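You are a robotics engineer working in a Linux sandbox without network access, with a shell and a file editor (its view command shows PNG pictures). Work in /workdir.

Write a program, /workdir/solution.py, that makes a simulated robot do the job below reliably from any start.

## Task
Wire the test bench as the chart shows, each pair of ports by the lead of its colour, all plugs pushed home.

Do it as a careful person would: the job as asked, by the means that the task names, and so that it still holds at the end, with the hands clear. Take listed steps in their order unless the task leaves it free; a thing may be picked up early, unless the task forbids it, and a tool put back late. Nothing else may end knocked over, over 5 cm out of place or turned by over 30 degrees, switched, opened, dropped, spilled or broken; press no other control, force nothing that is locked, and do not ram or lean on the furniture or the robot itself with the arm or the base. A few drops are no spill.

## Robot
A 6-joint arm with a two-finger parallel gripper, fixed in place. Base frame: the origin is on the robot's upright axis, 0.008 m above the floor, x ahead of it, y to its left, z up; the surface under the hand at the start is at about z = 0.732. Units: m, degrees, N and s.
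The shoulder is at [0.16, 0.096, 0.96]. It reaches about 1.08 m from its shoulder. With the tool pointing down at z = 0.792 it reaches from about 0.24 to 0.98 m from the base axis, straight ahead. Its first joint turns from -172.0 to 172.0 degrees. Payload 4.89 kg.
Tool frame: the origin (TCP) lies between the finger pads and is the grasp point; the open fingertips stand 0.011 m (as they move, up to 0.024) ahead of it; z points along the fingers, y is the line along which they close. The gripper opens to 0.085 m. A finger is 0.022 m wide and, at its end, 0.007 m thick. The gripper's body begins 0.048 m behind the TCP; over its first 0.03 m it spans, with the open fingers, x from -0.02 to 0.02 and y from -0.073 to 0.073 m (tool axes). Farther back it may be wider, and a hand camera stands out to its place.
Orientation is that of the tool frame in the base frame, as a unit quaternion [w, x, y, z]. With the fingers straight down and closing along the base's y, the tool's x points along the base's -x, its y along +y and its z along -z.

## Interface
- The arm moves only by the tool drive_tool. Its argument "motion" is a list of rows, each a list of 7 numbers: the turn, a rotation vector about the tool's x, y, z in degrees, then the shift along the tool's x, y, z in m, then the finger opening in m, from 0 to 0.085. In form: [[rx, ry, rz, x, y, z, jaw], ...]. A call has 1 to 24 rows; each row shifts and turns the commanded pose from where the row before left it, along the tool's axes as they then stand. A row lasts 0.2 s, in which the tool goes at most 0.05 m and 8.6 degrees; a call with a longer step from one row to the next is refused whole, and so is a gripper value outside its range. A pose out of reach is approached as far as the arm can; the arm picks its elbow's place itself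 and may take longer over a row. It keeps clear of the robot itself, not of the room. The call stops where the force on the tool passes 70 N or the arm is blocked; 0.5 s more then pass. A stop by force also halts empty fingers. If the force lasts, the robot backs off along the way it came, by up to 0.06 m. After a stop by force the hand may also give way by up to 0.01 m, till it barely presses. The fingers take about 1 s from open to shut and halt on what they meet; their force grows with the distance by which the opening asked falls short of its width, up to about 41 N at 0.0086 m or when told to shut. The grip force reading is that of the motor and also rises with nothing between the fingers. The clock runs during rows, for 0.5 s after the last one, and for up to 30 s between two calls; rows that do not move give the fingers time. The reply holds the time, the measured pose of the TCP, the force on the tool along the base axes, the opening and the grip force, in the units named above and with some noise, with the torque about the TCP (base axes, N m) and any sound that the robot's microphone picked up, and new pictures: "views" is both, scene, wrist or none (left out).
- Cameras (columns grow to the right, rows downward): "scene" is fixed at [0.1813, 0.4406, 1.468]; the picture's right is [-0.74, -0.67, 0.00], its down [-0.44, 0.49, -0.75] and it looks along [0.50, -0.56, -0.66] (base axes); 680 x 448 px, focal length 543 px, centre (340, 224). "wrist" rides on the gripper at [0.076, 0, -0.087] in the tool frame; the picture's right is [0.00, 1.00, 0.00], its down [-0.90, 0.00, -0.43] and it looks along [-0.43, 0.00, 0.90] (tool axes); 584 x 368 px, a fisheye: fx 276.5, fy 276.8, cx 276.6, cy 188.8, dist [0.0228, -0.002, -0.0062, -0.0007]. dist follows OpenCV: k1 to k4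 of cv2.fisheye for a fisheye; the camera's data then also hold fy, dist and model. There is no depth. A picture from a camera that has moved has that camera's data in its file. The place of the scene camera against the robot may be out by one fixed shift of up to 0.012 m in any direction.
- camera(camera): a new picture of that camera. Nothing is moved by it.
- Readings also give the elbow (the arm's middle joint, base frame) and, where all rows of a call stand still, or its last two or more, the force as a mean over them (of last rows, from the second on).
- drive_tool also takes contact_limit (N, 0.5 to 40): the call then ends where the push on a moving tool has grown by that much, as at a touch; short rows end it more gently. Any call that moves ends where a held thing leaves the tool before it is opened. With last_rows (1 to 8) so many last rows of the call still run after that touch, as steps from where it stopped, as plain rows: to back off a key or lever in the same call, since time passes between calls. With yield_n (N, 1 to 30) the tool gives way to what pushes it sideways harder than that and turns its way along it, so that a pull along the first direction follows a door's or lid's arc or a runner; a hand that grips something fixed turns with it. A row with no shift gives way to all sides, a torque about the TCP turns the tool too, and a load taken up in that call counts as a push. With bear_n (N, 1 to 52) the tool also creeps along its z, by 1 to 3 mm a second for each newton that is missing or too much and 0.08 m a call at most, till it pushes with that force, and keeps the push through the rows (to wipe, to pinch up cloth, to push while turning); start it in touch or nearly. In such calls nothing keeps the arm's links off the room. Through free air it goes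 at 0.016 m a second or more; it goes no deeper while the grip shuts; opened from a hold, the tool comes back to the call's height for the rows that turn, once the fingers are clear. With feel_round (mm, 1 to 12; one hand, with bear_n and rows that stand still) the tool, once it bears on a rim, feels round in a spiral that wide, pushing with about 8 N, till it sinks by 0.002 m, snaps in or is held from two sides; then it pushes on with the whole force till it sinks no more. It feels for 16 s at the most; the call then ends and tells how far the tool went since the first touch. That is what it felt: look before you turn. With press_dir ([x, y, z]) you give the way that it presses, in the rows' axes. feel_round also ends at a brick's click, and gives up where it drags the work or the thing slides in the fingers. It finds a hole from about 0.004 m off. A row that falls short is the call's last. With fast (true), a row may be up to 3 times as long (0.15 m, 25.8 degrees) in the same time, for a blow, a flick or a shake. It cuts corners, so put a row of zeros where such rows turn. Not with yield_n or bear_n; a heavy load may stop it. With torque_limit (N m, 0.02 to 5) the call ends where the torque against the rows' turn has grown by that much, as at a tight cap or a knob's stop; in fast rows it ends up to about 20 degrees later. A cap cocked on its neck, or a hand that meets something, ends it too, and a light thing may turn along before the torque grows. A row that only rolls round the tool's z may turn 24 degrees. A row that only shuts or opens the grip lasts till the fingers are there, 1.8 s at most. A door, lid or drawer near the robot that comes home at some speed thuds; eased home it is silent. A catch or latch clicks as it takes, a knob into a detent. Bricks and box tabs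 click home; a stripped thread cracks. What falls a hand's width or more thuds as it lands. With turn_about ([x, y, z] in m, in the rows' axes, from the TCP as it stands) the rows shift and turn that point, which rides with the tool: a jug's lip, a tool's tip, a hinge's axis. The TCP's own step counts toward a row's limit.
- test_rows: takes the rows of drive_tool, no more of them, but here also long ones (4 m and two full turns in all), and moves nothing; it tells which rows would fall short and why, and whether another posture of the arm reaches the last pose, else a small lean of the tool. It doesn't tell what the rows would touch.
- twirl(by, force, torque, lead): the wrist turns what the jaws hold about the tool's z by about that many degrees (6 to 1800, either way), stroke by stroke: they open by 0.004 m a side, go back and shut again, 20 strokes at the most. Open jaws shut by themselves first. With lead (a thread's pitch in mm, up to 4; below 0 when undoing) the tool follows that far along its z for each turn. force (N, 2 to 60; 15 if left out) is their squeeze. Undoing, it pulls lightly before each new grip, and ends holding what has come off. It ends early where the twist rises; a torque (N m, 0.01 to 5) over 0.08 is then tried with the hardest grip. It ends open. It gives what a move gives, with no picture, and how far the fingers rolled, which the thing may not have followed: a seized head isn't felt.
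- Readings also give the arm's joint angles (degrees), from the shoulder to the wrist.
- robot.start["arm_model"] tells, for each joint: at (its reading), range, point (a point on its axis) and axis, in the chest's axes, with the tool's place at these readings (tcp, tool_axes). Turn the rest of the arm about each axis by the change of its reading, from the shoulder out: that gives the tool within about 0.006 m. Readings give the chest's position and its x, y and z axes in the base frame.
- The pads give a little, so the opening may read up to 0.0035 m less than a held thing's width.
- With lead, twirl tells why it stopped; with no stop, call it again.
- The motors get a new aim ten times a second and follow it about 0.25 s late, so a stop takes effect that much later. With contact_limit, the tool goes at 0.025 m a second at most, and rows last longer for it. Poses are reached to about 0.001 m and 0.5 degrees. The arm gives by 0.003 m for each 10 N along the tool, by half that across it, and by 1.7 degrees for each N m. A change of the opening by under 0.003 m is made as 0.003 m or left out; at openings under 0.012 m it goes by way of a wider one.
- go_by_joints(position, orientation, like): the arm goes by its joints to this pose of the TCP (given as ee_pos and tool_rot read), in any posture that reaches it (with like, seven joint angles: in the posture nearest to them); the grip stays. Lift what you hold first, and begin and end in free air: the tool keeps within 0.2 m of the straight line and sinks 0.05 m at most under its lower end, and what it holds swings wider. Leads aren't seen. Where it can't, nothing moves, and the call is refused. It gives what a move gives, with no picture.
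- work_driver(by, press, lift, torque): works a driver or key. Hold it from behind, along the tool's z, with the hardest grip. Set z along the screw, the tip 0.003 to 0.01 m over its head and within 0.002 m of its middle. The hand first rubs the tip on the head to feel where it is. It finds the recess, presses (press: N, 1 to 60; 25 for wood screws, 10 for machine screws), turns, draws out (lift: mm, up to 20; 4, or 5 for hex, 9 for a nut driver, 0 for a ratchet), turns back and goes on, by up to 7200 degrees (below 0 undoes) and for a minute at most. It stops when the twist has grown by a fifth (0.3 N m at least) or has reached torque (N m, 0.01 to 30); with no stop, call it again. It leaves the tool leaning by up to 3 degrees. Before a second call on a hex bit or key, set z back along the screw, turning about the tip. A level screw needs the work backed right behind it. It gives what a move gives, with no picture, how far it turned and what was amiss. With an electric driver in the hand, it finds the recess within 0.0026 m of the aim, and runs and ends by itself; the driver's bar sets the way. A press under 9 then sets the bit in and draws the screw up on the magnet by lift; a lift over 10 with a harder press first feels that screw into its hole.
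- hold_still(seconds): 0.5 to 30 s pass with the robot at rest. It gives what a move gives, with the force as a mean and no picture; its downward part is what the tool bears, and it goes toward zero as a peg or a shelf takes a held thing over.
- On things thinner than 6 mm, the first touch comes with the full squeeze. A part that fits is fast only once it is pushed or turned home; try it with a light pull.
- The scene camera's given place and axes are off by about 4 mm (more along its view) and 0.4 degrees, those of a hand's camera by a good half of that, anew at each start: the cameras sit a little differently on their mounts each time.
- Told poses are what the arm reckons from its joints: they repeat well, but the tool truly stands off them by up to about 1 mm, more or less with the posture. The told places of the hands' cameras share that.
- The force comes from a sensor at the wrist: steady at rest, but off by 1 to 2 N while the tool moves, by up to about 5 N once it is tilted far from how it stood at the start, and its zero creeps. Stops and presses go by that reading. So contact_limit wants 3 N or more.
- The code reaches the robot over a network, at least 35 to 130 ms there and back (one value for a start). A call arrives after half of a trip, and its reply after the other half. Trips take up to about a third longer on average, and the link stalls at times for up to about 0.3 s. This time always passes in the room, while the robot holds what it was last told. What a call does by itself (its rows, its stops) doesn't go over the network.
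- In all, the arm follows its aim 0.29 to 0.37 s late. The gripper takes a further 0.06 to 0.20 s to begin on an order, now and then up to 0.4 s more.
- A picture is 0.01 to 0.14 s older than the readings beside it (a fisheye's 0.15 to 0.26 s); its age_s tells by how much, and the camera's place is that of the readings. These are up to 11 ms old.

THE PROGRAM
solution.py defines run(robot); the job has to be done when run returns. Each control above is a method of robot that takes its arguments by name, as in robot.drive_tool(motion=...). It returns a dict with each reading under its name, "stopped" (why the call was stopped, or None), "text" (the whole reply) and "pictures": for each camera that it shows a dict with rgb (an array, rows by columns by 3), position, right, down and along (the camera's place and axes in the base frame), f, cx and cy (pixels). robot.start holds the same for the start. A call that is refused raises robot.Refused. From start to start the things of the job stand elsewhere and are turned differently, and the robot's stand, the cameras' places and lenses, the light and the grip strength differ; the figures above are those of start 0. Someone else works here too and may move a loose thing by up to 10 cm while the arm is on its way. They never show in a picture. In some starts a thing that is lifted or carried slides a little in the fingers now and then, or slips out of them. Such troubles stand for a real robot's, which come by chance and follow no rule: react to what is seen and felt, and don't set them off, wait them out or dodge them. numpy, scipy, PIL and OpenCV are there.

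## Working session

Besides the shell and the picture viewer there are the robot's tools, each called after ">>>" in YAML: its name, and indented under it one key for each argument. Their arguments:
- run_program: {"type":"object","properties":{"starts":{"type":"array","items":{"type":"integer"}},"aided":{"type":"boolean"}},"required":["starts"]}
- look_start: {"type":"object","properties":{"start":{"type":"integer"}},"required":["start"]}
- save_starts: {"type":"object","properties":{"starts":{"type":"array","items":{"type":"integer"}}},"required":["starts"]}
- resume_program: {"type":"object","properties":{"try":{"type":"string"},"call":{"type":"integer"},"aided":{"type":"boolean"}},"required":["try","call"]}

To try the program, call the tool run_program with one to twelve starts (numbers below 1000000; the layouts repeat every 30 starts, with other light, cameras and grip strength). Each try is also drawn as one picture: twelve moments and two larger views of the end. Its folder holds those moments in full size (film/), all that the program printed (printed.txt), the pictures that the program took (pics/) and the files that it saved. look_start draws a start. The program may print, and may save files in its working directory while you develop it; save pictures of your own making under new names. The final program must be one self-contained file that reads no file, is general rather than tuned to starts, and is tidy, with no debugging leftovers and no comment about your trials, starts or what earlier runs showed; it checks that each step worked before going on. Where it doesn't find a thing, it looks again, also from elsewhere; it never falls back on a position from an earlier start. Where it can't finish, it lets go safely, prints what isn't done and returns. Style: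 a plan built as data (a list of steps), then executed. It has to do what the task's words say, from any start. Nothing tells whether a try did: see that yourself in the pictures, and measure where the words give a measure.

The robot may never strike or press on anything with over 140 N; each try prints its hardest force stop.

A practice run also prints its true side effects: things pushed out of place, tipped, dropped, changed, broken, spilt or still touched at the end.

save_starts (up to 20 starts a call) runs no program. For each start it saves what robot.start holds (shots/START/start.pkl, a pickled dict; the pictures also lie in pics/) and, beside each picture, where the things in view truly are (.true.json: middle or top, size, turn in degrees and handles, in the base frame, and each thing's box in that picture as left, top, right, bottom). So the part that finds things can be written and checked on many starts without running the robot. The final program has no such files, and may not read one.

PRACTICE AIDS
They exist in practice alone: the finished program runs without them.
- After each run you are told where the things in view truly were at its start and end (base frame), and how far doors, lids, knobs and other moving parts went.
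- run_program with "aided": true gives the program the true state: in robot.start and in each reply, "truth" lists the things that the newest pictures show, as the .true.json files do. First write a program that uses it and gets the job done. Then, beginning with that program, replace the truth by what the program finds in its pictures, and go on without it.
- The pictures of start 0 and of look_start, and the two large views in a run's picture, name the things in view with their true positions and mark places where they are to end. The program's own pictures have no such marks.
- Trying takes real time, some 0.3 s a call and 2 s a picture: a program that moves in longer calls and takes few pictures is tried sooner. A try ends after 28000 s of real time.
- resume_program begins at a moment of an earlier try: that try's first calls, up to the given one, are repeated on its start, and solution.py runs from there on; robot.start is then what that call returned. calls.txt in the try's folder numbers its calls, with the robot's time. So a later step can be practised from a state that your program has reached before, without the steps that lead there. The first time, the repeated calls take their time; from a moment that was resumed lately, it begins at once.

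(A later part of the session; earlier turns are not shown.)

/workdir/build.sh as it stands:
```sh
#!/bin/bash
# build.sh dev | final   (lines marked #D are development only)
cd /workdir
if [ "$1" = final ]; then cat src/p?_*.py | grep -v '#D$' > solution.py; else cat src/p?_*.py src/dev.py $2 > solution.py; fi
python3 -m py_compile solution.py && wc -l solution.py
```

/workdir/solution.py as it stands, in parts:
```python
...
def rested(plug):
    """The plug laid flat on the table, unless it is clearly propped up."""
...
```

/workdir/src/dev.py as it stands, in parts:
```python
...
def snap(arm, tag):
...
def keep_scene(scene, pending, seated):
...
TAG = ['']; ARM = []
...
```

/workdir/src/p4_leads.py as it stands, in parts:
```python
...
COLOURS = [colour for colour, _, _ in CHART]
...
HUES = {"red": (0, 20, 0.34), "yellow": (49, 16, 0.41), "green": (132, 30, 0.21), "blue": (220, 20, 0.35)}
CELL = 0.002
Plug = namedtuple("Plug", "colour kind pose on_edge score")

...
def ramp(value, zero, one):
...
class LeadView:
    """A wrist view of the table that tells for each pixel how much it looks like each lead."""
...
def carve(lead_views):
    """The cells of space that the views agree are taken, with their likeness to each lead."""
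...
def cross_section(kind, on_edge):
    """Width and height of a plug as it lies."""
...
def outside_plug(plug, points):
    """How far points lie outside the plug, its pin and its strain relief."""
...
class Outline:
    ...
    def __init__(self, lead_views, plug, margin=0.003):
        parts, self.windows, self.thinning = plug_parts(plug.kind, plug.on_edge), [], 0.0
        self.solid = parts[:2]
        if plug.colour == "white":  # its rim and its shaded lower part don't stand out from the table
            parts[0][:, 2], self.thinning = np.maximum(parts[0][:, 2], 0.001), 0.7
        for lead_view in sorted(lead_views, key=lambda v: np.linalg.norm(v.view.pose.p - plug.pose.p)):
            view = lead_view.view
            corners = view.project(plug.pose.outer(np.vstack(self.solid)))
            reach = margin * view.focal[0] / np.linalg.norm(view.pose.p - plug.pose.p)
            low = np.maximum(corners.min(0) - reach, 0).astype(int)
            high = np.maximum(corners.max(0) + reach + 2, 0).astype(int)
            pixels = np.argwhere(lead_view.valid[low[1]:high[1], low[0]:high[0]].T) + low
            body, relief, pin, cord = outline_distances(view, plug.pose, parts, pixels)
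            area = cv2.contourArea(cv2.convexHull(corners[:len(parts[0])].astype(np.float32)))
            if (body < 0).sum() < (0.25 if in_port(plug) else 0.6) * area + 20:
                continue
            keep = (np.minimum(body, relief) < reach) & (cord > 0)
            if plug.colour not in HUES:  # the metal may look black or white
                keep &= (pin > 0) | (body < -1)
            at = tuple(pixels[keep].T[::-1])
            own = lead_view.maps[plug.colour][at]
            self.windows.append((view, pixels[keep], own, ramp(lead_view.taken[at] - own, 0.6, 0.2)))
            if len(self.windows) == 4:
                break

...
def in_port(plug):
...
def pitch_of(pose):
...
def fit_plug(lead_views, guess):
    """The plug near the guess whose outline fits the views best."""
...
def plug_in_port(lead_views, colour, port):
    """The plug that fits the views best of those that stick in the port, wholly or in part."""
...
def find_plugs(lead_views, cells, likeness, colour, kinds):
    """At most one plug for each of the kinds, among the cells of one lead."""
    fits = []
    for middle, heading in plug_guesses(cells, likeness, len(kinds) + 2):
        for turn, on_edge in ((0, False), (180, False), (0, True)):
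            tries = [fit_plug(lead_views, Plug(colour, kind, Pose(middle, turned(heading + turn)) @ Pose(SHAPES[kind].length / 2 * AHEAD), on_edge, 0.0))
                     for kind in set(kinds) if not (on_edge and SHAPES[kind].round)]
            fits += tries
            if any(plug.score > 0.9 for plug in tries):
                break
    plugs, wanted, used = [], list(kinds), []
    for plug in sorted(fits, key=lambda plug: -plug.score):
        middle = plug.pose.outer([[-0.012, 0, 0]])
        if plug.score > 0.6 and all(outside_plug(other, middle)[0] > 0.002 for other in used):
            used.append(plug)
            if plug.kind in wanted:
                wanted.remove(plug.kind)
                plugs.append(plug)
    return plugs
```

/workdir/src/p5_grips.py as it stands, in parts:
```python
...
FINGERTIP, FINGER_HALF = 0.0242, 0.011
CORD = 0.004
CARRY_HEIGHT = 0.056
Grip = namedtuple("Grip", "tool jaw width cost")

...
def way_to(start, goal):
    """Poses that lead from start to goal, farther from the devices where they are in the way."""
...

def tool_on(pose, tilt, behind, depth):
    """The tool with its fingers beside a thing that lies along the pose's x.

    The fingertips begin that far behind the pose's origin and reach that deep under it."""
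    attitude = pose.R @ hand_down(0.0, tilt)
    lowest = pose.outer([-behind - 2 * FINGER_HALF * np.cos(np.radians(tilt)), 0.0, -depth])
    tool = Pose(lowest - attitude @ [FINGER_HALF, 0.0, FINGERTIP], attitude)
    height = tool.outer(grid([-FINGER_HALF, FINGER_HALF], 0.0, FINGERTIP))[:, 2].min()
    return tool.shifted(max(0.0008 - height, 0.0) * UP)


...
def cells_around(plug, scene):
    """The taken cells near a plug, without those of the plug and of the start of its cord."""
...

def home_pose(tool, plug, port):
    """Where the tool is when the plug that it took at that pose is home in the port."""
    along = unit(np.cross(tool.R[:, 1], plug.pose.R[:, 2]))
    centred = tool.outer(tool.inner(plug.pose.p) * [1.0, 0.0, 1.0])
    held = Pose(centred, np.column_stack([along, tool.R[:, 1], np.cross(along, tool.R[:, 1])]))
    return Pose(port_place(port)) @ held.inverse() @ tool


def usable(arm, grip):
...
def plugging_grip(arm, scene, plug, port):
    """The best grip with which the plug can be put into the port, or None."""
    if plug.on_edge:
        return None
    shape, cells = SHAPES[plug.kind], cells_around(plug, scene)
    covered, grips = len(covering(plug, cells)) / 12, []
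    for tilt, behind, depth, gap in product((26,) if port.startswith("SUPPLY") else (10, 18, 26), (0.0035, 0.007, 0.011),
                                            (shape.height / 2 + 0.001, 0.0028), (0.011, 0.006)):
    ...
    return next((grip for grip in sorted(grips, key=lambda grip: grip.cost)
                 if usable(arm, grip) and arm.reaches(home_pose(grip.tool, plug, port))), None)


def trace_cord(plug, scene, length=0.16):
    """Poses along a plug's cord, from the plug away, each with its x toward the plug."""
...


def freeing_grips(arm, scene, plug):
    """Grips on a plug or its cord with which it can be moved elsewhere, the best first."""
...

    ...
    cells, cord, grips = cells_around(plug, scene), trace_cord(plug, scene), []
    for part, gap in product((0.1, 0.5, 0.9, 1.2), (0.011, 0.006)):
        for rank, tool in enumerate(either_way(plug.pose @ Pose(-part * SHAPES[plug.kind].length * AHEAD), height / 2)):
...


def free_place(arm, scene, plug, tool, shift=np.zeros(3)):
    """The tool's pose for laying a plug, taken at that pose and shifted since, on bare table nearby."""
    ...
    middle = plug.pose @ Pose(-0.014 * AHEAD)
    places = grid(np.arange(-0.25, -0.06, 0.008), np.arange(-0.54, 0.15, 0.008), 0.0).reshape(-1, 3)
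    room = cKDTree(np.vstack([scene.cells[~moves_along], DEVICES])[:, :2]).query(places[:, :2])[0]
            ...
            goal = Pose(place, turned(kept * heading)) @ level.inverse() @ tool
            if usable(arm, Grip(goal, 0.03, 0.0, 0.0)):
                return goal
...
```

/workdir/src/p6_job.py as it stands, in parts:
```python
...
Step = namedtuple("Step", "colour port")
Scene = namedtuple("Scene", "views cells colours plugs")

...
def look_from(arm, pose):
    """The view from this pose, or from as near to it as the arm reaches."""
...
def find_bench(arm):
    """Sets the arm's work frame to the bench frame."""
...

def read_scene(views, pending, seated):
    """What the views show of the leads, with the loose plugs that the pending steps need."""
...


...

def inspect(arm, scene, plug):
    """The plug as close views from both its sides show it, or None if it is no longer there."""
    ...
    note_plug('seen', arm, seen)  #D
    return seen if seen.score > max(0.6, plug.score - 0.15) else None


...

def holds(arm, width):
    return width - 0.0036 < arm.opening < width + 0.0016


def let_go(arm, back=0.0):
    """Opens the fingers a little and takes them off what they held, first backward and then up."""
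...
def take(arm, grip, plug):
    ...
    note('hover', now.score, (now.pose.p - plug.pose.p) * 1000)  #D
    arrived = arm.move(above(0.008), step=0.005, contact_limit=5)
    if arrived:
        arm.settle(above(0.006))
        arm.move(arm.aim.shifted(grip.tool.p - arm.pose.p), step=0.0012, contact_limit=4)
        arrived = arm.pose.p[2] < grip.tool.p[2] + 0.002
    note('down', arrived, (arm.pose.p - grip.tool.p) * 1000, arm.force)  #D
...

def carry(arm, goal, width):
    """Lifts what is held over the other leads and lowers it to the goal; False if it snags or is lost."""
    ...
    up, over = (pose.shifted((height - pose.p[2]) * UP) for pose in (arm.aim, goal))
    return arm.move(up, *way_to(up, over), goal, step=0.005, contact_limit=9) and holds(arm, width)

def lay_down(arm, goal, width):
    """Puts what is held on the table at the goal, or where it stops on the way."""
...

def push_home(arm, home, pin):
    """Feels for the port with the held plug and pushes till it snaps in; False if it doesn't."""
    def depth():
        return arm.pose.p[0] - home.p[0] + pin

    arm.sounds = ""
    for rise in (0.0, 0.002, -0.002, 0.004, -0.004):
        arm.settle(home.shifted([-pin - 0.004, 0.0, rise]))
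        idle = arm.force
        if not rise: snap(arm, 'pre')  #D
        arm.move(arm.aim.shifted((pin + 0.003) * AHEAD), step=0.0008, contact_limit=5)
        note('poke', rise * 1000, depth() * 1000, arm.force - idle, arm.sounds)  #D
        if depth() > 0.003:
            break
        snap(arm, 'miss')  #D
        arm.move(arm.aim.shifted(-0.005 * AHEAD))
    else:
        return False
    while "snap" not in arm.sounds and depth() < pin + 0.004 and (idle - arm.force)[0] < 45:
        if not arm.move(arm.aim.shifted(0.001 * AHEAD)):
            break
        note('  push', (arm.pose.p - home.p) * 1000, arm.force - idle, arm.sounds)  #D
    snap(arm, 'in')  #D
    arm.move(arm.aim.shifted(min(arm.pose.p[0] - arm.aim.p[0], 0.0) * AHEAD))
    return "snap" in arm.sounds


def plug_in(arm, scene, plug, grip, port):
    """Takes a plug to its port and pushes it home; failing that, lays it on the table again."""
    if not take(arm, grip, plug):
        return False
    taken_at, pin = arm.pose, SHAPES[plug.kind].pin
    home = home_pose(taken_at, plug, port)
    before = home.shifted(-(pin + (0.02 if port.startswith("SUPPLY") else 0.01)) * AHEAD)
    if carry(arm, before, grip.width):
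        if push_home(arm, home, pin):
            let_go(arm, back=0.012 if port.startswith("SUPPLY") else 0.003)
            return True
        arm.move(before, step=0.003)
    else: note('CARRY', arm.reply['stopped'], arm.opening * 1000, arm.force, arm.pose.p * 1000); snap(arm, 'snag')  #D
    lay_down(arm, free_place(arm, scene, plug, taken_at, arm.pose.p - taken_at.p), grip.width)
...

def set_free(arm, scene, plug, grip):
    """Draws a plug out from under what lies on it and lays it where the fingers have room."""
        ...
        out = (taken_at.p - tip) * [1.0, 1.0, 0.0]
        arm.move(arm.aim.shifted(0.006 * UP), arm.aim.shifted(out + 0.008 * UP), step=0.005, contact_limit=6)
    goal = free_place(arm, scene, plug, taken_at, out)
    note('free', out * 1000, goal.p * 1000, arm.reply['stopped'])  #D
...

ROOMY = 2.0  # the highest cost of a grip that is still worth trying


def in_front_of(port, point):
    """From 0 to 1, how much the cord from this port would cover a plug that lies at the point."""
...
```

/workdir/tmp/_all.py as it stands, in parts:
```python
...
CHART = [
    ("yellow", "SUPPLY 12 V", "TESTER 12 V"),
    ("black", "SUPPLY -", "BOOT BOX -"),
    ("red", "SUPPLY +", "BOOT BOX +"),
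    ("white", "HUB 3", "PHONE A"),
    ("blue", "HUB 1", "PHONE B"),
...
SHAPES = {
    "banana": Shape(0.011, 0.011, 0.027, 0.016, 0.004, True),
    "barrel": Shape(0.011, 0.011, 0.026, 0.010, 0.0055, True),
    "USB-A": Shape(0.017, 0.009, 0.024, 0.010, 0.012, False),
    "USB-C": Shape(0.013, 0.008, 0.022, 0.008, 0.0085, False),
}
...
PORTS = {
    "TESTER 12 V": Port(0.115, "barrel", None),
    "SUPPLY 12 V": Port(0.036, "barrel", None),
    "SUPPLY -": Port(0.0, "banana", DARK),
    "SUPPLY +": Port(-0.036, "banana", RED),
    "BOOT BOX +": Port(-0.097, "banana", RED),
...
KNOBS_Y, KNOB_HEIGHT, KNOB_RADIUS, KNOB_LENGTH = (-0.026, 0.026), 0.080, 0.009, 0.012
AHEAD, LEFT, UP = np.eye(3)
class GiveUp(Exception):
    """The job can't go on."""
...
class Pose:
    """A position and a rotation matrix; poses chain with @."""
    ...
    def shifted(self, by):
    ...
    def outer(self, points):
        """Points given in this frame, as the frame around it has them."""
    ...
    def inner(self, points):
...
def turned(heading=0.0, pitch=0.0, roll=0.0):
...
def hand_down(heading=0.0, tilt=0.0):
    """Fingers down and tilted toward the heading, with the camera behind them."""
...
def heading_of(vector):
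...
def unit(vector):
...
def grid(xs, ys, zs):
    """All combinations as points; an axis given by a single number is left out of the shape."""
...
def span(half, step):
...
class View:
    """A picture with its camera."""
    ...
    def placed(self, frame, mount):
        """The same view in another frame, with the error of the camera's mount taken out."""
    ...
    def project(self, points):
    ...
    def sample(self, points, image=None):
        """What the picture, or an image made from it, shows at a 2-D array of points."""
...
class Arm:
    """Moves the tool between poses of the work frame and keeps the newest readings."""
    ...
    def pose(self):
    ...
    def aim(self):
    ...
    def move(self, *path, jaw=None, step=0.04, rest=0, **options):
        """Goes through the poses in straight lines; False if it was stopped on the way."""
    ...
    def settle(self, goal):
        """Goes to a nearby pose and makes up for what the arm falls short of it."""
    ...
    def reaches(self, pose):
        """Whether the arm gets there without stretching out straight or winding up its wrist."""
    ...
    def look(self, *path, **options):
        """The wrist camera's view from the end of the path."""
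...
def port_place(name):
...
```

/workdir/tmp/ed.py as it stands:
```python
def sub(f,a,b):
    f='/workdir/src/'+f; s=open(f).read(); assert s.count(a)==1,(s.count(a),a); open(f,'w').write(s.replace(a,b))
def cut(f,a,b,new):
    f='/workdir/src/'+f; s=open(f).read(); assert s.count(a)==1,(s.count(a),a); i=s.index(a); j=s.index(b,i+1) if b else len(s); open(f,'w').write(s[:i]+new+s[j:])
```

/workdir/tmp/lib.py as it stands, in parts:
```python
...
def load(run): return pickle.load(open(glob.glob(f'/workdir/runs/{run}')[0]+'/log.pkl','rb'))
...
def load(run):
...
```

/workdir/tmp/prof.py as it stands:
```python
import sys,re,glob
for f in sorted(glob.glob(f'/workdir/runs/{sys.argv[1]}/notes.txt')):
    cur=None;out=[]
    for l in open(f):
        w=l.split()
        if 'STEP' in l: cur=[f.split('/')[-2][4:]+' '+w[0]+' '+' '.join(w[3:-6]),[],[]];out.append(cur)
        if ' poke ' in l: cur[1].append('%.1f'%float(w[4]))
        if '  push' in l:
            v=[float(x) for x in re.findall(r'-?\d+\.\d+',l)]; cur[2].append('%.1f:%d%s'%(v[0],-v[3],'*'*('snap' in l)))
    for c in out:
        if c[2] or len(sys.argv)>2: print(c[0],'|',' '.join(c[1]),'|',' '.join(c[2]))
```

View /workdir/tmp/a.png

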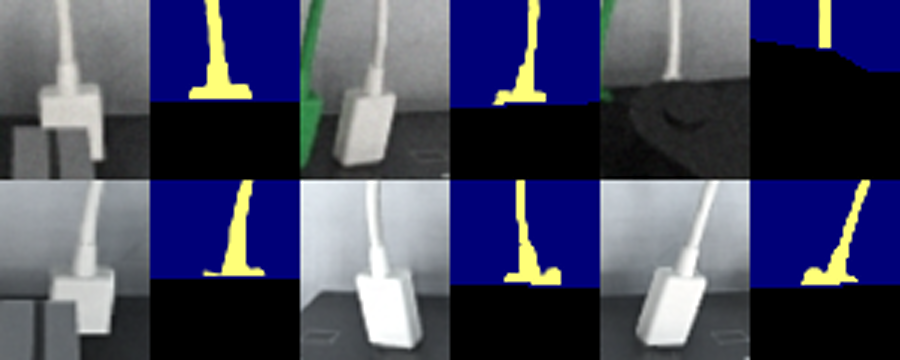

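```bash
cd /workdir/tmp && cat > e1.py <<'EOF'
from ed import *
sub('p4_leads.py','''        if plug.colour == "white":  # its rim and its shaded lower part don't stand out from the table''','''        if plug.colour == "white" and not in_port(plug):  # its rim and shaded lower part don't stand out from the table''')
sub('p4_leads.py','''            if (body < 0).sum() < (0.25 if in_port(plug) else 0.6) * area + 20:
                continue''','''            if (relief < 0).sum() < 15 if in_port(plug) else (body < 0).sum() < 0.6 * area + 20:
                continue''')
EOF
python3 e1.py; cat > t.py <<'EOF'
from lib import *
for run,idx in (('008_start1',(8,23)),('008_start8',(4,23)),('008_start24',(12,23))):
  L=load(run)
  for i in idx:
    S=load.scenes[i]; P=L[S['pic']-S['n']+1:S['pic']+1]
    V=[LeadView(View(p).placed(Pose(*p['frame']),Pose(*p['mount']))) for p in P]; t=time.time()
    o=[(c,n,plug_in_port(V,c,n)) for c,*ns in CHART for n in ns]
    print(run,i,'%.1fs'%(time.time()-t),' '.join('%s%s %.2f/%.1f'%('*'*((c,n) in S['seated']),c[:3],p.score,-p.pose.p[0]*1000) for c,n,p in o if p.score>.1 or (c,n) in S['seated']))
EOF
python3 t.py
```

```text
008_start1 8 0.2s *bla 0.76/-0.0 *bla 0.78/-0.0 *red 0.98/-0.0 *red 0.96/1.5
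008_start1 23 0.2s *yel 0.91/1.5 *bla 0.80/-0.0 *bla 0.75/-0.0 *red 0.98/-0.0 *red 0.95/1.5 *whi 0.52/1.5 *gre 0.93/1.5
008_start8 4 0.2s *bla 0.73/-0.0 *bla 0.76/-0.0 *whi 0.55/-0.0
008_start8 23 0.2s *yel 0.93/1.5 *bla 0.64/-0.0 *bla 0.71/-0.0 *red 0.95/1.5 *red 0.96/-0.0 *whi 0.55/1.5 *whi 0.60/1.5 *blu 0.90/-0.0
008_start24 12 0.2s *bla 0.68/-0.0 *bla 0.72/-0.0 *red 0.93/-0.0 *red 0.96/-0.0 whi 0.12/6.0 *gre 0.68/1.5
008_start24 23 0.2s *yel 0.88/-0.0 *bla 0.57/-0.0 *bla 0.68/-0.0 *red 0.97/-0.0 *red 0.96/-0.0 *whi 0.67/1.5 *blu 0.90/-0.0 *gre 0.71/1.5
```

```bash
cd /workdir/tmp && cat > e1.py <<'EOF'
from ed import *
sub('p4_leads.py','''            area = cv2.contourArea(cv2.convexHull(corners[:len(parts[0])].astype(np.float32)))
            if (relief < 0).sum() < 15 if in_port(plug) else (body < 0).sum() < 0.6 * area + 20:
                continue''','''            area = cv2.contourArea(cv2.convexHull(corners[:len(parts[0])].astype(np.float32)))
            shown, needed = (relief < 0, 15) if in_port(plug) else (body < 0, 0.6 * area + 20)
            if shown.sum() < needed:
                continue''')
sub('p5_grips.py','''def home_pose(''','''def rested(plug, scene):
    """The plug with its shoulder on the table, unless it is clearly propped up."""
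    shape, resting = SHAPES[plug.kind], cross_section(plug.kind, plug.on_edge)[1] / 2
    place, pitch = plug.pose.p - SEEN_HIGHER.get(plug.colour, 0.0) * UP, pitch_of(plug.pose)
    alone = np.sum(outside_plug(plug, cells_around(plug, scene)) < 0.004) < 3
    if pitch < 1.5 and (alone or pitch > -2.0):
        pitch = 0.0
    slope = np.sin(np.radians(pitch))
    lowest = max(resting, resting - shape.length * slope, 0.002 + shape.pin * slope)
    if place[2] < lowest + (0.003 if alone else 0.0012):
        place[2] = lowest
    return plug._replace(pose=Pose(place, turned(heading_of(plug.pose.R[:, 0]), pitch)))


def home_pose(''')
sub('p4_leads.py','CELL = 0.002\n','SEEN_HIGHER = {"black": -0.0012, "white": 0.001}  # by their shadow and their shading\nCELL = 0.002\n')
cut('p5_grips.py','def trace_cord(','def freeing_grips(','''def follow(cells, start, length):
    """Poses along the cord that runs back from the start pose, each with its x toward the start."""
    points = list(start.outer([[0.0, 0.0, 0.0], [-0.008, 0.0, 0.0]]))
    while len(points) < length / 0.008:
        way, offsets = unit(points[-1] - points[-2]), cells - points[-1]
        ahead = offsets @ way
        aside = np.linalg.norm((offsets - np.outer(ahead, way)) * [1.0, 1.0, 0.6], axis=1)
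        groups = (offsets[(abs(ahead - reach) < 0.004) & (aside < 0.004 + 0.3 * reach)] for reach in (0.009, 0.016, 0.024, 0.032))
        found = next((group for group in groups if len(group) > 1), None)
        if found is None:
            break
        points.append(points[-1] + 0.008 * unit(found.mean(0)))
    return [Pose(point, turned(heading_of(before - after))) for before, point, after in zip(points, points[1:], points[2:])]


def trace_cord(plug, scene, length=0.16):
    return follow(scene.cells[scene.colours == plug.colour], plug.pose @ Pose(-SHAPES[plug.kind].length * AHEAD), length)


def hidden_plug(scene, colour, kind):
    """A stand-in for a plug that can't be made out, where its cord leads to; None if no cord is seen."""
    cells = scene.cells[scene.colours == colour]
    ends = [plug for plug in scene.plugs + scene.seated if plug.colour == colour]
    if ends:
        cord = trace_cord(ends[0], scene, LEAD_LENGTH)
    else:
        starts = [Pose(cell, turned(heading)) for cell in cells[np.argsort(cells[:, 0])[:200:20]] for heading in (-90, 90, 180)]
        cord = max((follow(cells, start, LEAD_LENGTH / 2) for start in starts), key=len, default=[])
    if len(cord) < 10:
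        return None
    return Plug(colour, kind, cord[-3] @ Pose(R=turned(180)) @ Pose(SHAPES[kind].length * AHEAD), False, 0.0)


''')
sub('p5_grips.py','CORD = 0.004\n','CORD, LEAD_LENGTH = 0.004, 0.43\n')
sub('p5_grips.py','''    for part, gap in product((0.1, 0.5, 0.9, 1.2), (0.011, 0.006)):''','''    for part, gap in product((0.1, 0.5, 0.9, 1.2) if plug.score else (), (0.011, 0.006)):''')
sub('p5_grips.py','np.arange(-0.25, -0.06, 0.008)','np.arange(-0.30, -0.06, 0.008)')

cut('p6_job.py','def read_scene(','def inspect(','''def read_scene(views, plan, done):
    """What the views show of the leads. Steps whose plugs are seen not to be home are taken off done."""
    cells, likeness = carve(views)
    colours, likeness = np.array(COLOURS)[likeness.argmax(1)], likeness.max(1)
    seated, plugs = [], []
    for step in plan:
        plug = plug_in_port(views, *step)
        in_sight = any(view.view.pose.p[0] > -0.2 and abs(view.view.pose.p[1] - plug.pose.p[1]) < 0.09 for view in views)
        if step in done and in_sight and (plug.score < 0.25 or plug.pose.p[0] < -0.004):
            note('UNSEATED', *step, plug.score, plug.pose.p[0] * 1000)  #D
            done.remove(step)
        if step in done:
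            seated.append(plug._replace(pose=Pose(port_place(step.port))))
        elif plug.score > 0.45:
            plugs.append(plug)
    loose, bodies = np.ones(len(cells), bool), [cells]
    for plug in seated + plugs:
        shape = SHAPES[plug.kind]
        loose &= (colours != plug.colour) | (outside_plug(plug, cells) > 0.008)
        body = grid(np.arange(0, -shape.length, -CELL), span(shape.width / 2, CELL), span(shape.height / 2, CELL))
        bodies.append(plug.pose.outer(body.reshape(-1, 3)))
    for colour in COLOURS:
        kinds = Counter(PORTS[step.port].kind for step in plan if step.colour == colour)
        kinds -= Counter(plug.kind for plug in seated + plugs if plug.colour == colour)
        if kinds:
            own = loose & (colours == colour)
            plugs += find_plugs(views, cells[own], likeness[own], colour, list(kinds.elements()))
    cells = np.vstack(bodies)
    return Scene(views, cells, np.r_[colours, [""] * (len(cells) - len(colours))], plugs, seated)


def survey(arm, plan, done, expected):
    """Looks over the table round the expected places (y), and farther round while plugs are missing."""
    zigzag = [(-0.15 if i % 2 else -0.06, y) for i, y in enumerate(np.linspace(-0.58, 0.19, 11))]
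    near = [(x, y) for x, y in zigzag if min(abs(y - np.array(expected))) < 0.16]
    rounds = [near, [place for place in zigzag if place not in near], [(-0.27, y) for y in np.linspace(-0.55, 0.15, 7)]]
    views = []
    TAG[0] = 'survey'  #D
    for places in filter(None, rounds):
        if abs(places[0][1] - arm.pose.p[1]) > abs(places[-1][1] - arm.pose.p[1]):
            places = places[::-1]
        views += [LeadView(look_from(arm, Pose([x, y, 0.15], hand_down()))) for x, y in places]
        scene = read_scene(views, plan, done)
        if len(scene.plugs) + len(done) == len(plan):
            break
    keep_scene(scene, plan, done)  #D
    return scene


''')
sub('p6_job.py','"views cells colours plugs")','"views cells colours plugs seated")')
sub('p6_job.py','''    return seen if seen.score > max(0.6, plug.score - 0.15) else None''','''    return rested(seen, scene) if seen.score > max(0.55, plug.score - 0.2) else None''')
cut('p6_job.py','def let_go(','def carry(','''def let_go(arm, gap, back=0.0):
    """Opens the fingers by the gap and takes them off what they held, first backward and then up."""
    arm.move(jaw=max(arm.opening + gap, 0.013), rest=1)
    behind = arm.aim.shifted(-back * AHEAD)
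    arm.move(behind, behind.shifted(-0.02 * behind.R[:, 2]), step=0.005)
    arm.move(arm.aim.shifted(-max(0.1 - arm.aim.p[2], 0.0) * behind.R[:, 2]), step=0.02)


def still_there(view, plug, grip):
    """Whether the view from above the grip shows what is to be taken where it was."""
    if in_port(plug):
        return True
    if grip.width == CORD:
        under_tips = grip.tool.outer(grid(span(0.008, 0.001), span(0.004, 0.001), FINGERTIP - 0.003))
        return view.view.sample(under_tips, view.maps[plug.colour].astype(np.float32)).max(1).mean() > 0.3
    now = fit_plug([view], plug)
    before, after = view.view.project(np.array([plug.pose.p, now.pose.p]))
    note('hover', now.score, after - before)  #D
    return now.score > plug.score - 0.25 and np.linalg.norm(after - before) < 4


def take(arm, grip, plug):
    """Closes the fingers at the grip; False, with the hand clear again, if that didn't work."""
    def above(height):
        return grip.tool.shifted(height / grip.tool.R[2, 2] * grip.tool.R[:, 2])

    TAG[0] = 'hover'  #D
    if not still_there(LeadView(arm.look(*way_to(arm.aim, above(0.055)), jaw=grip.jaw), grip.jaw), plug, grip):
        note('GONE')  #D
        return False
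    arrived = arm.move(above(0.008), step=0.005, contact_limit=5)
    if arrived:
        arm.settle(above(0.005))
        arm.move(arm.aim.shifted(grip.tool.p - arm.pose.p), step=0.0012, contact_limit=4)
        arrived = arm.pose.p[2] < grip.tool.p[2] + 0.002
    note('down', arrived, (arm.pose.p - grip.tool.p) * 1000, arm.force)  #D
    if arrived:
        arm.move(jaw=0.0, rest=1)
        note('width', arm.opening * 1000)  #D
        if holds(arm, grip.width):
            return True
    snap(arm, 'nogrip')  #D
    arm.move(jaw=grip.jaw, rest=1)
    arm.move(above(0.06), step=0.01)
    return False


''')
sub('p6_job.py','step=0.005, contact_limit=9)','step=0.005, contact_limit=6)')
sub('p6_job.py','''contact_limit=4)
    let_go(arm)''','''contact_limit=4)
    let_go(arm, 0.016)''')
cut('p6_job.py','def push_home(','def set_free(','''def push_home(arm, home, pin):
    """Feels for the port with the held plug and pushes it to its stop; False if it doesn't snap in."""
    def depth():
        return arm.pose.p[0] - home.p[0] + pin

    def push(force, until=lambda: False):
        """Pushes in small steps up to that force, giving way to what the port does sideways."""
        for _ in range(30):
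            load = arm.force - idle
            if until() or -load[0] > force or depth() > pin + 0.004:
                return
            if not arm.move(arm.aim.shifted([0.001, *np.clip(0.0001 * load[1:], -0.0004, 0.0004)])):
                return
            note('  push', (arm.pose.p - home.p) * 1000, arm.force - idle, arm.sounds)  #D

    def snapped():
        return "snap" in arm.sounds

    width = arm.opening
    for aside, higher in FEELING:
        arm.settle(home.shifted([-pin - 0.004, aside, higher]))
        idle, arm.sounds = arm.force, ""
        if not higher and not aside: snap(arm, 'pre')  #D
        arm.move(arm.aim.shifted((pin + 0.003) * AHEAD), step=0.0008, contact_limit=4)
        touch = depth()
        note('poke', higher * 1000, depth() * 1000, (arm.pose.p - home.p)[1:] * 1000, arm.force - idle, arm.sounds)  #D
        push(12, snapped)
        if snapped() or depth() > min(touch + 0.0008, 0.003):
            push(45, snapped)
            if snapped():
                push(min(max((idle - arm.force)[0] + 6, 16), 24))
            snap(arm, 'in')  #D
            arm.move(arm.aim.shifted(min(arm.pose.p[0] - arm.aim.p[0], 0.0) * AHEAD))
            return snapped()
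        snap(arm, 'miss')  #D
        arm.move(arm.aim.shifted((arm.pose.p[0] - arm.aim.p[0] - 0.004) * AHEAD))
        if not holds(arm, width):
            break
    return False


def plug_in(arm, scene, plug, grip, port):
    """Takes a plug to its port and pushes it home; failing that, lays it on the table again."""
    if not take(arm, grip, plug):
        return False
    taken_at, pin = arm.pose, SHAPES[plug.kind].pin
    knobs = KNOB_LENGTH if port.startswith("SUPPLY") else 0.0
    home = home_pose(taken_at, plug, port)
    before = home.shifted(-(pin + knobs + 0.01) * AHEAD)
    if arm.move(before, step=0.002) if in_port(plug) else carry(arm, before, grip.width):
        if push_home(arm, home, pin):
            let_go(arm, 0.005, back=knobs + 0.002)
            return True
        arm.move(arm.aim.shifted((before.p[0] - arm.aim.p[0]) * AHEAD), step=0.003)
    else: note('CARRY', arm.reply['stopped'], arm.opening * 1000, arm.force, arm.pose.p * 1000); snap(arm, 'snag')  #D
    lay_down(arm, free_place(arm, scene, plug, taken_at, arm.pose.p - taken_at.p), grip.width)
    return False


''')
sub('p6_job.py','''def holds(arm''','''# Where the pin feels for the hole, aside of and above where it should be.
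FEELING = [(0, 0), (0, 0.0016), (0, -0.0016), (0, 0.0032), (0, -0.0032), (0.0014, 0), (-0.0014, 0), (0, 0.0048)]


def holds(arm''')
sub('p6_job.py','step=0.005, contact_limit=6)\n    goal','step=0.005, contact_limit=5)\n    goal')
sub('p5_grips.py','''            if usable(arm, Grip(goal, 0.03, 0.0, 0.0)):''','''            goal = goal.shifted((0.001 - tip_height(goal)) * UP)
            if usable(arm, Grip(goal, 0.03, 0.0, 0.0)):''')
sub('p5_grips.py','''    height = tool.outer(grid([-FINGER_HALF, FINGER_HALF], 0.0, FINGERTIP))[:, 2].min()
    return tool.shifted(max(0.0008 - height, 0.0) * UP)
''','''    return tool.shifted(max(0.0007 - tip_height(tool), 0.0) * UP)
''')
sub('p5_grips.py','''def tool_on(''','''def tip_height(tool):
    return tool.outer(grid([-FINGER_HALF, FINGER_HALF], 0.0, FINGERTIP))[:, 2].min()


def tool_on(''')
cut('p6_job.py','def in_front_of(',None,'''def cord_course(end, other_end):
    """Roughly where a lead lies, seen from above, whose plugs are at these places."""
    slack = np.sqrt(max((LEAD_LENGTH / 2) ** 2 - ((end[1] - other_end[1]) / 2) ** 2, 0.0))
    part = np.linspace(0.0, 1.0, 41)[:, None]
    across = 0.5 - 0.5 * np.cos(np.pi * part)
    return (end + across * (other_end - end) - slack * np.sin(np.pi * part) * AHEAD)[:, :2]


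def side_effects(scene, plug, port):
    """How much harder the other plugs become to take once this one is in the port."""
    shift = (port_place(port) - plug.pose.p) * [1.0, 1.0, 0.0]
    cost = 4 * abs(shift[1]) + 2 * shift[0]
    others = [(other.colour, other.pose.outer(-0.012 * AHEAD)) for other in scene.plugs if other is not plug]
    other_end = next((other.pose.p for other in scene.seated if other.colour == plug.colour), plug.pose.p)
    for colour, middle in others:
        if colour == plug.colour:  # it is dragged along part of the way
            other_end = middle + 0.4 * shift
            cords = [port_place(port)] + [other.pose.p for other in scene.seated]
            cost += 0.3 + ramp(min(abs(cord[1] - other_end[1]) for cord in cords), 0.035, 0.02) * ramp(other_end[0], -0.2, -0.12)
    course = cord_course(port_place(port), other_end)
    lies = np.vstack([scene.cells[scene.colours == plug.colour], plug.pose.p])[:, :2]
    for colour, middle in others:
        if colour != plug.colour:
            covered = ramp(np.linalg.norm(course - middle[:2], axis=1).min(), 0.04, 0.02)
            swept = (middle[1] - plug.pose.p[1]) * (middle[1] - PORTS[port].y) < 0
            jostled = ramp(np.linalg.norm(lies - middle[:2], axis=1).min(), 0.04, 0.015)
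            cost += 1.8 * covered + 0.7 * swept * ramp(middle[0], -0.03, -0.12) + 0.6 * jostled
    return float(cost)


def choose(arm, scene, pending, tries):
    """The pending step that is best done next, with its plug; None if no plug or cord for one is seen."""
    choices = []
    for step in pending:
        kind = PORTS[step.port].kind
        plugs = [plug for plug in scene.plugs if (plug.colour, plug.kind) == (step.colour, kind)]
        for plug in plugs:
            if in_port(plug):
                cost = 0.0 if plug.pose.p[1] == PORTS[step.port].y else np.inf
            else:
                grip = plugging_grip(arm, scene, rested(plug, scene), step.port)
                cost = grip.cost + side_effects(scene, plug, step.port) if grip else 4.0
            choices.append((cost + tries[step] + 4 * (1 - plug.score), step, plug))
        if len(plugs) < sum((other.colour, PORTS[other.port].kind) == (step.colour, kind) for other in pending):
            choices.append((6.0 + tries[step], step, hidden_plug(scene, step.colour, kind)))
    choices = [choice for choice in choices if choice[2] and choice[0] < np.inf]
    note('choices', ' '.join('%s/%s:%.1f' % (s.colour[:3], s.port[0] + s.port[-1], c) for c, s, p in sorted(choices, key=lambda c: c[0])[:5]))  #D
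    return min(choices, key=lambda choice: choice[0])[1:] if choices else None


def work_on(arm, scene, step, plug):
    """Does the step, or else moves its plug to where it can be taken. True if the step is done."""
    if plug.score and not in_port(plug):
        plug = inspect(arm, scene, plug)
        if plug is None:
            return False
    grip = plugging_grip(arm, scene, plug, step.port)
    if grip:
        note('grip', grip.cost, 'tilt', np.degrees(np.arccos(-grip.tool.R[2, 2])), plug.pose.inner(grip.tool.outer([-.011, 0, .0242])) * 1000, grip.jaw * 1000, 'z', plug.pose.p[2] * 1000, pitch_of(plug.pose))  #D
        return plug_in(arm, scene, plug, grip, step.port)
    grips = freeing_grips(arm, scene, plug)
    if grips:
        note('FREE', grips[0].cost, grips[0].width * 1000, plug.pose.inner(grips[0].tool.p) * 1000)  #D
        set_free(arm, scene, plug, grips[0])
    return False


def execute(arm, plan, done):
    """Works through the plan, in the order that the lie of the leads suggests, till all plugs are seen home."""
    tries, everywhere = Counter(), [port.y for port in PORTS.values()]
    expected = everywhere
    for _ in range(ROUNDS):
        scene = survey(arm, plan, done, everywhere if len(done) == len(plan) else expected)
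        pending = [step for step in plan if step not in done]
        if not pending:
            return
        choice = choose(arm, scene, pending, tries)
        if choice is None:
            raise GiveUp("the remaining plugs aren't to be seen")
        step, plug = choice
        tries[step] += 1
        note('STEP', step.colour, step.port, plug.score, 'try', tries[step], 'plugs', len(scene.plugs), len(pending))  #D
        if work_on(arm, scene, step, plug):
            done.append(step)
        expected = [plug.pose.p[1] for plug in scene.plugs] + [arm.pose.p[1]]


def run(robot):
    plan = [Step(colour, port) for colour, *ports in CHART for port in ports]
    arm, done = Arm(robot), []
    try:
        find_bench(arm)
        execute(arm, plan, done)
    except GiveUp as reason:
        print("Stopped:", reason)
    arm.move(arm.aim.shifted([-0.08, 0.0, 0.1]))
    for step in plan:
        if step not in done:
            print(f"Not done: the {step.colour} lead isn't in {step.port}.")
''')
sub('p6_job.py','ROOMY = 2.0  # the highest cost of a grip that is still worth trying','ROUNDS = 21')
sub('p5_grips.py','''                 if usable(arm, grip) and arm.reaches(home_pose(grip.tool, plug, port))), None)''','''                 if grip.cost < ROOMY and usable(arm, grip) and arm.reaches(home_pose(grip.tool, plug, port))), None)''')
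sub('p5_grips.py','Grip = namedtuple(','ROOMY = 2.0  # the highest cost of a grip that is still worth trying\nGrip = namedtuple(')
sub('p5_grips.py','    if plug.on_edge:\n','    if plug.on_edge or not plug.score:\n')
sub('p4_leads.py','if plug.score > 0.6 and all','if plug.score > (0.62 if colour == "white" else 0.72) and all')
sub('p4_leads.py','if any(plug.score > 0.9 for plug in tries)','if any(plug.score > 0.88 for plug in tries)')
EOF
python3 e1.py; cat > off.py <<'EOF'
from lib import *
def note(*a): print(*[np.round(x,2) if isinstance(x,(float,np.ndarray)) else x for x in a])
PLAN=[Step(c,p) for c,*ps in CHART for p in ps]
def lv(p): return LeadView(View(p).placed(Pose(*p['frame']),Pose(*p['mount'])),p['jaw'])
def get(run,i):
    L=load(run); S=load.scenes[i]; P=L[S['pic']-S['n']+1:S['pic']+1]
    arm=Arm.__new__(Arm); arm.frame=Pose(*P[0]['frame']); done=[Step(*s) for s in S['seated']]
    return arm,read_scene([lv(p) for p in P],PLAN,done),done,L
if __name__=='__main__':
  for a in sys.argv[1:]:
    r,idx=a.split(':')
    for i in map(int,idx.split(',')):
        t=time.time(); arm,sc,done,L=get(r,i); t1=time.time(); c=choose(arm,sc,[s for s in PLAN if s not in done],Counter())
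        print(r,i,len(sc.plugs),len(done),'%.1f %.1f s'%(t1-t,time.time()-t1))
        for col,kind in set((s.colour,PORTS[s.port].kind) for s in PLAN if s not in done)-set((p.colour,p.kind) for p in sc.plugs):
            h=hidden_plug(sc,col,kind); print('  hidden',col,h and (h.pose.p.round(3),heading_of(h.pose.R[:,0]),[(round(g.cost,1),g.tool.p.round(3)) for g in freeing_grips(arm,sc,h)[:1]]))
EOF
python3 off.py 008_start8:0,2,4,14 008_start24:0,7,12,18 008_start1:0
```

```text
Traceback (most recent call last):
  File "/workdir/tmp/off.py", line 13, in <module>
    t=time.time(); arm,sc,done,L=get(r,i); t1=time.time(); c=choose(arm,sc,[s for s in PLAN if s not in done],Counter())
                                                             ~~~~~~^^^^^^^^^^^^^^^^^^^^^^^^^^^^^^^^^^^^^^^^^^^^^^^^^^^^^
  File "/workdir/tmp/_all.py", line 1142, in choose
    note('choices', ' '.join('%s/%s:%.1f' % (s.colour[:3], s.port[0] + s.port[-1], c) for c, s, p in sorted(choices, key=lambda c: c[0])[:5]))  #D
    ^^^^
NameError: name 'note' is not defined. Did you mean: 'None'?
```

```bash
cd /workdir/tmp && sed -i '/^def note/d' off.py && echo 'def note(*a): print(*[np.round(x,2) if isinstance(x,(float,np.ndarray)) else x for x in a])' >> lib.py; python3 off.py 008_start8:0,2,4,14 008_start24:0,7,12,18 008_start1:0
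```

```text
choices blu/PB:1.3 whi/PA:1.7 red/S+:2.9 bla/B-:3.1 red/B+:3.3
008_start8 0 12 0 4.4 0.1 s
choices blu/PB:0.7 whi/PA:2.0 whi/H3:2.0 red/S+:2.9 bla/S-:3.0
008_start8 2 11 1 4.6 0.1 s
choices blu/PB:0.7 whi/PA:2.1 red/S+:2.9 red/B+:3.5 yel/SV:4.0
008_start8 4 9 3 4.2 0.1 s
choices whi/PA:1.4 blu/PB:4.0 blu/H1:4.2 gre/PC:4.2 gre/H4:4.3
008_start8 14 5 5 5.8 0.1 s
  hidden yellow (array([-0.072, -0.085,  0.007]), 2.932472511472402, [(1.4, array([-0.176, -0.085,  0.027]))])
choices bla/B-:1.1 bla/B-:2.1 gre/H4:2.4 yel/SV:2.6 whi/PA:2.8
008_start24 0 12 0 4.5 0.1 s
choices blu/PB:0.9 gre/PC:1.0 red/S+:3.2 yel/SV:3.3 yel/TV:3.7
008_start24 7 9 3 4.4 0.1 s
choices gre/PC:1.2 yel/SV:4.2 yel/TV:4.2 yel/SV:4.4 yel/TV:4.4
008_start24 12 7 5 5.9 0.0 s
choices gre/PC:0.4 blu/H1:1.4 blu/PB:2.6 whi/PA:3.5 yel/SV:4.1
008_start24 18 6 6 3.7 0.0 s
choices bla/B-:0.7 bla/B-:1.9 blu/PB:2.1 red/B+:2.3 whi/PA:2.4
008_start1 0 12 0 4.5 0.1 s
```

```bash
cd /workdir && ./build.sh dev
```

```text
1249 solution.py
```

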